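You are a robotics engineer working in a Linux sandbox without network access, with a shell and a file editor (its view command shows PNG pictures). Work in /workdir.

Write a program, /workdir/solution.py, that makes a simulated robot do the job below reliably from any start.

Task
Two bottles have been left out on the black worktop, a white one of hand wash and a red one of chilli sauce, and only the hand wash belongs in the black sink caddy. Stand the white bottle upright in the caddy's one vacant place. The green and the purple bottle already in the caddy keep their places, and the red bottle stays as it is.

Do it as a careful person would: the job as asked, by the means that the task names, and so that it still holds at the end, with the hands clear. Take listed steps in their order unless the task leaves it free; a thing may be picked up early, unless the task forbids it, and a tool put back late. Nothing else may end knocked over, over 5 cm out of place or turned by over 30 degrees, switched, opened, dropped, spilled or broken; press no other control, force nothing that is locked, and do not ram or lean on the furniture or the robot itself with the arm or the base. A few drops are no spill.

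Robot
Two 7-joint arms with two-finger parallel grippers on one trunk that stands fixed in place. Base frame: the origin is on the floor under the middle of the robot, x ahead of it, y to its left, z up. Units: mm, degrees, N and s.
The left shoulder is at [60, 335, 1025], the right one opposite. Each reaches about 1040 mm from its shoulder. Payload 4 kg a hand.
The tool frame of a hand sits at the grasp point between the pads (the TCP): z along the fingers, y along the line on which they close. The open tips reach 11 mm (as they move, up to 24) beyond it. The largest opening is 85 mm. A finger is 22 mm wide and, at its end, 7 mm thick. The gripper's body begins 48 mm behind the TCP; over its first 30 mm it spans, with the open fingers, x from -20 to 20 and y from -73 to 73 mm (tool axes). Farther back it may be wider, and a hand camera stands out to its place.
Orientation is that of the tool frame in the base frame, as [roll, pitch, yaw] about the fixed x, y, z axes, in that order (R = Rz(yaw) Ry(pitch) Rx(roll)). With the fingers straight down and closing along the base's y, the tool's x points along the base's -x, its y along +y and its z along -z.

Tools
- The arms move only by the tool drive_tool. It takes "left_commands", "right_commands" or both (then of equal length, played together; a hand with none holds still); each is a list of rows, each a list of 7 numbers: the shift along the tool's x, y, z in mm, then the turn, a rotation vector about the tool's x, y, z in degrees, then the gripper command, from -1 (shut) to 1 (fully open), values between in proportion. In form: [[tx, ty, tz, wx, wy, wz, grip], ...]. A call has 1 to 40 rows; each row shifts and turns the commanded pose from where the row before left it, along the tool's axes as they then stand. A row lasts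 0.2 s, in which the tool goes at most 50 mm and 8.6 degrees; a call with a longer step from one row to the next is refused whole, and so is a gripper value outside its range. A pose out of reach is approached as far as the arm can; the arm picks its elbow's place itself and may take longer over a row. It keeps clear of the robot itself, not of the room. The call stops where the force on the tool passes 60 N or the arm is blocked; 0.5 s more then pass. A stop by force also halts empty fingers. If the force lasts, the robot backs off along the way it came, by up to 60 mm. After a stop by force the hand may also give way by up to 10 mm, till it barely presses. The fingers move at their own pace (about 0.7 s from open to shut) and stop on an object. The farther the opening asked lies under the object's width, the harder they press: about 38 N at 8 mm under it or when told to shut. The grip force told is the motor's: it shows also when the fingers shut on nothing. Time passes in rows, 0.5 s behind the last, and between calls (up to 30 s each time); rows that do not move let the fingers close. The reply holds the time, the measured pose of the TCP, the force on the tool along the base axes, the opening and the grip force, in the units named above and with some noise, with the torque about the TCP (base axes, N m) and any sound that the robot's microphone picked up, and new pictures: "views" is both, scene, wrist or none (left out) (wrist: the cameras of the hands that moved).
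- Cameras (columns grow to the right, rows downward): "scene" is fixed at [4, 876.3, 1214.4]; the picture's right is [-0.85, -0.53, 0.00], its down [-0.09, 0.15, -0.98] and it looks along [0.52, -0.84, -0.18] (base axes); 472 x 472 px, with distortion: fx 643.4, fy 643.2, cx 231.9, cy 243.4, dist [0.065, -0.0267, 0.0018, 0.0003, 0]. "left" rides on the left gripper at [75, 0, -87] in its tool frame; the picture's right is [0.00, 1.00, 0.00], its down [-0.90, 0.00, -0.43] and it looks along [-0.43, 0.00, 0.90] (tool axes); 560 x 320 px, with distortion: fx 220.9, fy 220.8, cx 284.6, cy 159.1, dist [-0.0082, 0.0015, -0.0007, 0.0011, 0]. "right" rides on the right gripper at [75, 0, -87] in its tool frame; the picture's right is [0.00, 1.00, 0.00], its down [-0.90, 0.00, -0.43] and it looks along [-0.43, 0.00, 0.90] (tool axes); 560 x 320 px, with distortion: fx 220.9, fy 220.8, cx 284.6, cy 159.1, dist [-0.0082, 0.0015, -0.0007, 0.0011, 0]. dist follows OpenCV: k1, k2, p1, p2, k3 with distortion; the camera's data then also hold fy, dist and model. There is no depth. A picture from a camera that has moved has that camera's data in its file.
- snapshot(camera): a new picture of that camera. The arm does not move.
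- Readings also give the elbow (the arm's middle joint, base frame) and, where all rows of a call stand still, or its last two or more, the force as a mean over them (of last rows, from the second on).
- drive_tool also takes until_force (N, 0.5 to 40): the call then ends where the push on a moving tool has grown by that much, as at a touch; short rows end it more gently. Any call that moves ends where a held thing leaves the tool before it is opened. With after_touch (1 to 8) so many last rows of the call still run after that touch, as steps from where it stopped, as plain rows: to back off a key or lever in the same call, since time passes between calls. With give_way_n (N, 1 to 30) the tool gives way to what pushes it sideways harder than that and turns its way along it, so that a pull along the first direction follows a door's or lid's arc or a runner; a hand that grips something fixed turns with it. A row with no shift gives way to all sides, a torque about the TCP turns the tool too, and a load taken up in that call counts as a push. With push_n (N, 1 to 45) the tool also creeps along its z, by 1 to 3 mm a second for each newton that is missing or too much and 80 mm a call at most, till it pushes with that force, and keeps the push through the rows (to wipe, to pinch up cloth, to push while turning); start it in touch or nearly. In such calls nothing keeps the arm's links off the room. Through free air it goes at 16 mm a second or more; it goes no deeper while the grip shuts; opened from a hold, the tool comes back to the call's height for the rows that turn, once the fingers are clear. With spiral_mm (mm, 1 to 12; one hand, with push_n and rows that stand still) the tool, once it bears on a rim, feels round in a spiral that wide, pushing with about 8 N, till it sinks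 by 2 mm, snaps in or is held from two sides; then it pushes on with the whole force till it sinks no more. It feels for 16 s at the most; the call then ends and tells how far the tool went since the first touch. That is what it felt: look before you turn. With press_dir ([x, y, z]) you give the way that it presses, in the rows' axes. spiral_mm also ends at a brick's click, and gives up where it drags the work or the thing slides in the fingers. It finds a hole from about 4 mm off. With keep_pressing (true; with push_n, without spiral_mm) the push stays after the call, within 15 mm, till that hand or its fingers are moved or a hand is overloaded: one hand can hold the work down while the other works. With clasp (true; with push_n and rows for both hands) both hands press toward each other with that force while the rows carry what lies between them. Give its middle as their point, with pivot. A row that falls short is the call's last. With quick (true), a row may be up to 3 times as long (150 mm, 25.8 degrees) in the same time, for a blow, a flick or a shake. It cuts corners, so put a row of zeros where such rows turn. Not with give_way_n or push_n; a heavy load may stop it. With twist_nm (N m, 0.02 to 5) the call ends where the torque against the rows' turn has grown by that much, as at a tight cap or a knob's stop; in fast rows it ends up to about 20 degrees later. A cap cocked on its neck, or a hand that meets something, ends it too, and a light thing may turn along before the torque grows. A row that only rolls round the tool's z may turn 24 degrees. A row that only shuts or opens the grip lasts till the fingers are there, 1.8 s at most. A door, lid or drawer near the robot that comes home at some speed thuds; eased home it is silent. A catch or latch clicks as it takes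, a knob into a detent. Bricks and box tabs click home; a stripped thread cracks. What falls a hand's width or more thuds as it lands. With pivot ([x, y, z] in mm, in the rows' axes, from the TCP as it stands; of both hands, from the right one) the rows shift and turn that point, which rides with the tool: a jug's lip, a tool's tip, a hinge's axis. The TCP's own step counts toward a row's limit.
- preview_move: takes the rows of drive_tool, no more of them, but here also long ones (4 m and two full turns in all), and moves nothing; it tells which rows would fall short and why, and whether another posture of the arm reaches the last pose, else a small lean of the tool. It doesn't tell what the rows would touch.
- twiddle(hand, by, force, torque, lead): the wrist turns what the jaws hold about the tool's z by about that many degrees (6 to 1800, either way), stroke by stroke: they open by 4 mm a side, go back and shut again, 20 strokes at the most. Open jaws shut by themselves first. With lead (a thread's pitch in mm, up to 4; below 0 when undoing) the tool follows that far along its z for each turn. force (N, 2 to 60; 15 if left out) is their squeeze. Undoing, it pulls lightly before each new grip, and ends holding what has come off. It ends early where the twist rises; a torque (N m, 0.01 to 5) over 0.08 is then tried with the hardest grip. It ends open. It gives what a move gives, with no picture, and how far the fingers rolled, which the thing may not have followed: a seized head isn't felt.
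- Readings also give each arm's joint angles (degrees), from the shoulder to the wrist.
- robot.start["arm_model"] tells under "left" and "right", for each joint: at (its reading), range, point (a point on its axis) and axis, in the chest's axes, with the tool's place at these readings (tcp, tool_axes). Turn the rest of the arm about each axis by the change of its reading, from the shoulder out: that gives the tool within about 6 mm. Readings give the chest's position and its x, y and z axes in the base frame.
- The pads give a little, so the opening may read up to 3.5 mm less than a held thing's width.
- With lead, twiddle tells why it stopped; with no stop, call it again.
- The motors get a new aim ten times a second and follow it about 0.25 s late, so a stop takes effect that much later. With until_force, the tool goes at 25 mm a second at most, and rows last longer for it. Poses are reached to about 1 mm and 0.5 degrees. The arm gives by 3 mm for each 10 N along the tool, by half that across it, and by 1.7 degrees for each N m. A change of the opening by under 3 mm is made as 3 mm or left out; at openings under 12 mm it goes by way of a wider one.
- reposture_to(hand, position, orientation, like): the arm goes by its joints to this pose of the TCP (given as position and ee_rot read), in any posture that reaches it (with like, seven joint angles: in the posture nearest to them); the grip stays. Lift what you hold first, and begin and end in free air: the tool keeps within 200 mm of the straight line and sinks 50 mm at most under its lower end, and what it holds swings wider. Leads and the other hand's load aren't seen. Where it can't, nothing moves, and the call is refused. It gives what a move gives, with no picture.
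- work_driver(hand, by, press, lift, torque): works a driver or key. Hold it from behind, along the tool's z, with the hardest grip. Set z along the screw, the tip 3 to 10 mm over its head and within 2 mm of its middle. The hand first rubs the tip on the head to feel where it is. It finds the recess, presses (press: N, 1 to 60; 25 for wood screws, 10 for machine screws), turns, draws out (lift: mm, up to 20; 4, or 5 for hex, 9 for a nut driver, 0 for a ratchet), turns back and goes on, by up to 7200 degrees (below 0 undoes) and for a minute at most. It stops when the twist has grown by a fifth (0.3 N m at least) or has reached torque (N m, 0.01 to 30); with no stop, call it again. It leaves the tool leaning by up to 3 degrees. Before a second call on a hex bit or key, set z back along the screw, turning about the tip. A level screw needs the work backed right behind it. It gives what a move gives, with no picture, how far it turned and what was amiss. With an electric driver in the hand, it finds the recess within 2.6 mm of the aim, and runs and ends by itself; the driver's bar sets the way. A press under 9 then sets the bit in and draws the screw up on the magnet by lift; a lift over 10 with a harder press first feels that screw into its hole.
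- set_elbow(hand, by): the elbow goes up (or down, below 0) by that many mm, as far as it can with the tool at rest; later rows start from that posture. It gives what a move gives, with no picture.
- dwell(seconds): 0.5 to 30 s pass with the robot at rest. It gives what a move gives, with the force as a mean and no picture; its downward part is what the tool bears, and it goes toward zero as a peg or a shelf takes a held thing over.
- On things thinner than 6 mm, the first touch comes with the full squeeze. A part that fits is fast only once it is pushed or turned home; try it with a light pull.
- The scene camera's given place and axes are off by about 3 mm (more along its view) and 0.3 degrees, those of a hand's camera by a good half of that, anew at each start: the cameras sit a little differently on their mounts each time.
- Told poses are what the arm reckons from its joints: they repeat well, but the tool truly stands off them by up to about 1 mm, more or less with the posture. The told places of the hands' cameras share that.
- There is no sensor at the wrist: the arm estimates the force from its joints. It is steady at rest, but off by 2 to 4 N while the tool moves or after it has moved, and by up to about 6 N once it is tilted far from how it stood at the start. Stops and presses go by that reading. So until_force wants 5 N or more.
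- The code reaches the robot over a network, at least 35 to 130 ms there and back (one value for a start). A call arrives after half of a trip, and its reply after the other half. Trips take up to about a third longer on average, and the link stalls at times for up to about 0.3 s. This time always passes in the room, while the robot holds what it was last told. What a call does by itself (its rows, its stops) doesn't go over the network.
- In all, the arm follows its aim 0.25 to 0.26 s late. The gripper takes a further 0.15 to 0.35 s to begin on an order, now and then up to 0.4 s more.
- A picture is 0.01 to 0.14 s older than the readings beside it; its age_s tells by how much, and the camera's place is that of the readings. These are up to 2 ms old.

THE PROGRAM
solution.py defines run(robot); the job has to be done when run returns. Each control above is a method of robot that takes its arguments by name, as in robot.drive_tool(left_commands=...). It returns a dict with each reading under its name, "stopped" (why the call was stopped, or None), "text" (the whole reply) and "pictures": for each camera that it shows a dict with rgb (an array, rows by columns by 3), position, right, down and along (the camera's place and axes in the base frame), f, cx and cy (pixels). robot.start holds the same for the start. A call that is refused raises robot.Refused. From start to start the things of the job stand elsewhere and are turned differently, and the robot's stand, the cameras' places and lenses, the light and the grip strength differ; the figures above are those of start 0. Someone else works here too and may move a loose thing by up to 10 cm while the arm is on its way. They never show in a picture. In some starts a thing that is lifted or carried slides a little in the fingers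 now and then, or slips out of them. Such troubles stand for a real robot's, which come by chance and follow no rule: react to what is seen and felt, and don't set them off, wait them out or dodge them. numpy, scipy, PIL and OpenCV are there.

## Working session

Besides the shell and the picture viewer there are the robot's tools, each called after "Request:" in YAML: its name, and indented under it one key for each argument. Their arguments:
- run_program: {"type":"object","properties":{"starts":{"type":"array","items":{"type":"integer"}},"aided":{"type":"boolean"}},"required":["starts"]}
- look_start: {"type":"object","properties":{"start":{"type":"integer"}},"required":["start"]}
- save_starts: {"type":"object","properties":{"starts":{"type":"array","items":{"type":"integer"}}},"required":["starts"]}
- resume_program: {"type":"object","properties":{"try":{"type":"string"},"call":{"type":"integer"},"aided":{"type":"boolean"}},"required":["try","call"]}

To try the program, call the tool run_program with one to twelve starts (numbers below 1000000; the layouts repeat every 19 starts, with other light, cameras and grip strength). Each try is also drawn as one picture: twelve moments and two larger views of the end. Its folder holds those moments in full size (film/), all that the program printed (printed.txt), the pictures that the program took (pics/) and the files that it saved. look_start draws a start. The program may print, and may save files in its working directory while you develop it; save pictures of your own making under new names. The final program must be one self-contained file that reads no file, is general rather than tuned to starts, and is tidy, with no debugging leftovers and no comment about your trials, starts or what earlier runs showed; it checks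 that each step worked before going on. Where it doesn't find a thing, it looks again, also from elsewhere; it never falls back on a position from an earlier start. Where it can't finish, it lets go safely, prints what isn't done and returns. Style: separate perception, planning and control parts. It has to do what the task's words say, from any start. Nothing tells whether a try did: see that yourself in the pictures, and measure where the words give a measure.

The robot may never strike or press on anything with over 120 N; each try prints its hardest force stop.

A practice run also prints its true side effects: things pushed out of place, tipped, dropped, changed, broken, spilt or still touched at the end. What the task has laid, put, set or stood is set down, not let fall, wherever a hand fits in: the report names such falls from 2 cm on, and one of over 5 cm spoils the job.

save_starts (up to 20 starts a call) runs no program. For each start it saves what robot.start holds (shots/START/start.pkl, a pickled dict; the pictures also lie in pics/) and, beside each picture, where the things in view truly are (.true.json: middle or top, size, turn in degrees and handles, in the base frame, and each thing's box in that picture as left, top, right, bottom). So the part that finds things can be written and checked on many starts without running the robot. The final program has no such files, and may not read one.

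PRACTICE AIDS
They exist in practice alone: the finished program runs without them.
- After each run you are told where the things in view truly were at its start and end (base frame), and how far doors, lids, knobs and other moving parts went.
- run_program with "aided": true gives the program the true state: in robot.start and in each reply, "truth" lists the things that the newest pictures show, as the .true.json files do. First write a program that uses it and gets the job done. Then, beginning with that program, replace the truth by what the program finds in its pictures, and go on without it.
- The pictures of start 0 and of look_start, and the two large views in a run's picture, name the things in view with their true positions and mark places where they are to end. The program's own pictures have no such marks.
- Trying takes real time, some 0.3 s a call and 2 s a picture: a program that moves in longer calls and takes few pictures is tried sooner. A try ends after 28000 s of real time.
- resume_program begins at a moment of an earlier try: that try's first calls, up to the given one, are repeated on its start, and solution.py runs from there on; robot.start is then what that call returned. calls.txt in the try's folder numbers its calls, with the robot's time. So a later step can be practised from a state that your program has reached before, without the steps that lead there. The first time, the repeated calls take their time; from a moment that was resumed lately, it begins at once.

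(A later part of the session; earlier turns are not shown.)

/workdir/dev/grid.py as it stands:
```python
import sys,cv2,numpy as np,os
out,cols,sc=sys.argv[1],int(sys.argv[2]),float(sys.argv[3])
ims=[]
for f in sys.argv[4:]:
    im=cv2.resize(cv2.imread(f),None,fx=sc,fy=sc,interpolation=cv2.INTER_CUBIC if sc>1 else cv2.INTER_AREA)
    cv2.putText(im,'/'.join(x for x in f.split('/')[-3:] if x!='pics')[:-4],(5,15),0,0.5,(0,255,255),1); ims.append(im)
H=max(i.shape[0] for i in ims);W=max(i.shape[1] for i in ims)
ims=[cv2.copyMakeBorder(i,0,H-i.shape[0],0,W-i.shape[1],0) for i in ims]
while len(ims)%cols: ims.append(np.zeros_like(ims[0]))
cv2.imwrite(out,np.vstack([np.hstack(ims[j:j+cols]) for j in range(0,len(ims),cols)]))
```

Request:
run_program:
  starts: [0,14,18]
  aided: true

```text
start 0: the program ran to its end; ended at 21 s after 15 calls; force stops 0; side effects: none; picture: runs/007_start0/film.png
truly, at the start (base frame, mm): hand wash bottle middle [776.0, 86.0, 905.0], turned -100.0 degrees; chilli sauce bottle cap middle [599.0, 159.0, 1000.0], turned to -0.0 degrees (shut 0.0, open 150.0); chilli sauce bottle middle [600.0, 158.0, 907.0], turned -90.0 degrees
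truly, at the end (base frame, mm): hand wash bottle middle [776.0, 86.0, 905.0], turned -100.0 degrees; chilli sauce bottle cap middle [599.0, 159.0, 1000.0], turned to -0.0 degrees (shut 0.0, open 150.0); chilli sauce bottle middle [600.0, 158.0, 907.0], turned -90.0 degrees; toilet light switch middle [487.0, -412.0, 1427.0], slid to 14.0 (shut 0.0, open 14.0); dish soap bottle pump middle [907.0, -144.0, 1124.0], slid to -0.0 (shut 0.0, open 16.0); kitchen cleaner bottle middle [828.0, -165.0, 966.0], turned -160.0 degrees
truly, parts that move: chilli sauce bottle cap turns from 0 (shut) to 150 (open) degrees: -0 at the start, -0 to -0 on the way, -0 at the end; dish soap bottle pump slides from 0 (shut) to 16 (open) mm: -0 at the start, -0 to -0 on the way, -0 at the end; toilet light switch slides from 0 (shut) to 14 (open) mm: 14 at the start, 14 to 14 on the way, 14 at the end

start 14: the program ran to its end; ended at 22 s after 15 calls; force stops 0; side effects: none; picture: runs/007_start14/film.png
truly, at the start (base frame, mm): hand wash bottle middle [587.0, 81.0, 905.0], turned -4.0 degrees; chilli sauce bottle cap middle [443.0, 220.0, 1000.0], turned to -0.0 degrees (shut 0.0, open 150.0); chilli sauce bottle middle [444.0, 219.0, 907.0], turned -90.0 degrees; kitchen cleaner bottle middle [728.0, -165.0, 966.0], turned -160.0 degrees; sink caddy middle [731.0, -175.0, 882.0], turned -90.0 degrees; dish soap bottle pump middle [807.0, -144.0, 1124.0], slid to -0.0 (shut 0.0, open 16.0); dish soap bottle middle [814.0, -165.0, 956.0], turned -160.0 degrees
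truly, at the end (base frame, mm): hand wash bottle middle [587.0, 81.0, 905.0], turned -4.0 degrees; chilli sauce bottle cap middle [443.0, 220.0, 1000.0], turned to -0.0 degrees (shut 0.0, open 150.0); dish soap bottle pump middle [807.0, -144.0, 1124.0], slid to -0.0 (shut 0.0, open 16.0); kitchen cleaner bottle middle [728.0, -165.0, 966.0], turned -160.0 degrees; chilli sauce bottle middle [444.0, 219.0, 907.0], turned -90.0 degrees; dish soap bottle middle [814.0, -165.0, 956.0], turned -160.0 degrees
truly, parts that move: chilli sauce bottle cap turns from 0 (shut) to 150 (open) degrees: -0 at the start, -0 to -0 on the way, -0 at the end; dish soap bottle pump slides from 0 (shut) to 16 (open) mm: -0 at the start, -0 to -0 on the way, -0 at the end

start 18: the program ran to its end; ended at 15 s after 15 calls; force stops 0; side effects: none; picture: runs/007_start18/film.png
truly, at the start (base frame, mm): hand wash bottle middle [662.0, 64.0, 905.0], turned -162.0 degrees; kitchen cleaner bottle middle [728.0, -165.0, 966.0], turned -160.0 degrees
truly, at the end (base frame, mm): hand wash bottle middle [662.0, 64.0, 905.0], turned -162.0 degrees; chilli sauce bottle cap middle [629.0, 220.0, 1000.0], turned to -0.0 degrees (shut 0.0, open 150.0); dish soap bottle pump middle [807.0, -144.0, 1124.0], slid to -0.0 (shut 0.0, open 16.0); toilet light switch middle [387.0, -412.0, 1427.0], slid to 14.0 (shut 0.0, open 14.0); chilli sauce bottle middle [630.0, 219.0, 907.0], turned -90.0 degrees; kitchen cleaner bottle middle [728.0, -165.0, 966.0], turned -160.0 degrees; dish soap bottle middle [814.0, -165.0, 956.0], turned -160.0 degrees
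truly, parts that move: chilli sauce bottle cap turns from 0 (shut) to 150 (open) degrees: -0 at the start, -0 to -0 on the way, -0 at the end; dish soap bottle pump slides from 0 (shut) to 16 (open) mm: -0 at the start, -0 to -0 on the way, -0 at the end; toilet light switch slides from 0 (shut) to 14 (open) mm: 14 at the start, 14 to 14 on the way, 14 at the end
```

```bash
cd /workdir; cat runs/007_start18/moves.txt | cut -c1-900; head -4 runs/007_start14/moves.txt | cut -c1-250; python3 dev/grid.py dev/g.png 5 0.68 $(for s in 0 14 18; do ls runs/007_start$s/pics/*.png | grep -v 000_; done)
```

```text
1.0 right [309.9, -190.3, 1170.1] [179.9, 0.1, -180.0] F [1.3, -0.5, 0.4] gap 85.2 0.1 q [29.3, -3.7, 0.3, 87.3, 0.0, 96.2, 151.0] el [38.9, -348.1, 1445.0] None
2.9 right [309.7, -189.8, 1169.9] [-179.9, 39.7, -145.0] F [-0.8, -0.1, -0.4] gap 85.2 0.1 q [52.6, -34.0, 11.3, 117.4, 12.1, 56.7, 171.0] el [-78.2, -519.1, 1373.9] None
4.3 left [331.0, 549.7, 1220.6] [179.9, 0.1, -180.0] F [0.7, 0.3, 1.0] gap 85.2 0.1 q [-28.9, 6.1, 12.3, 68.0, -1.3, 106.0, -139.2] el [96.9, 357.0, 1442.9] None
10.3 [28.8, -15.5, -10.0, 101.8, 21.7, 54.6, -35.5] [-37.1, 389.0, 1429.9] None
11.9 left [560.5, 41.1, 1230.9] [-180.0, -55.0, -24.6] F [0.7, -2.3, 1.1] gap 85.2 0.1 q [29.2, 2.1, -5.0, 94.7, 16.2, 29.6, -19.6] el [76.1, 327.9, 1445.1] None
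13.6 left [598.2, -140.9, 1184.6] [-179.8, -49.9, -25.2] F [0.2, -2.3, 0.5] gap 85.2 0.1 q [45.6, 25.3, -5.3, 68.7, 31.3, 42.9, -39.2] el [189.1, 206.0, 1405.1] None
15.2 left [559.9, 40.8, 1229.8] [179.6, -55.3, -24.9] F [0.5, -2.5, 1.4] gap 85.2 0.0 q [27.3, 1.9, -6.5, 95.3, 14.8, 28.6, -17.9] el [74.0, 329.1, 1445.2] None
{'stopped': None, 'text': 'every row is in reach', 'every row is in reach': '', , 'pictures': {}}
{'stopped': None, 'text': 'left hand would fall short: row 2 (row 2: joint 4 at its end (1 is at the shoulder); short by 455.0 mm and 0.0 degrees; no clear posture reaches the last pose from here)', 'left hand would fall short': 'row 2 (row 2: joint 4 at its end (1 is at the shoulder); short by 455.0 mm and 0.0 degrees; no clear posture reaches the last pose from here)', , 'pictures': {}}
{'stopped': None, 'text': 'left hand would fall short: row 2 (row 2: joint 7 at its end (1 is at the shoulder); short by 0.0 mm and 39.0 degrees; another posture of the arm reaches the last pose)', 'left hand would fall short': 'row 2 (row 2: joint 7 at its end (1 is at the shoulder); short by 0.0 mm and 39.0 degrees; another posture of the arm reaches the last pose)', , 'pictures': {}}
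1.7 right [310.7, -190.5, 1170.3] [179.8, 0.3, 180.0] F [-0.1, -1.1, 0.0] gap 85.3 0.1 q [-67.1, 9.7, -107.5, 85.9, 9.4, 96.6, 140.5] el [73.0, -394.9, 1441.0] None
4.0 right [309.3, -189.1, 1170.1] [179.9, 39.8, -145.1] F [-3.4, -1.8, 1.6] gap 85.3 0.0 q [-78.0, 42.0, -156.0, 116.7, 44.3, 73.7, 133.8] el [100.9, -607.1, 1338.8] None
5.1 left [440.7, 130.6, 1219.9] [-179.9, 0.0, 179.9] F [1.4, 0.9, 0.9] gap 85.3 0.0 q [8.7, 21.5, -35.0, 51.0, 12.9, 110.5, 142.9] el [209.9, 314.1, 1417.1] None
14.9 [28.1, -15.4, -10.7, 101.8, 21.9, 54.8, -35.8] [-37.0, 388.1, 1429.9] None
```

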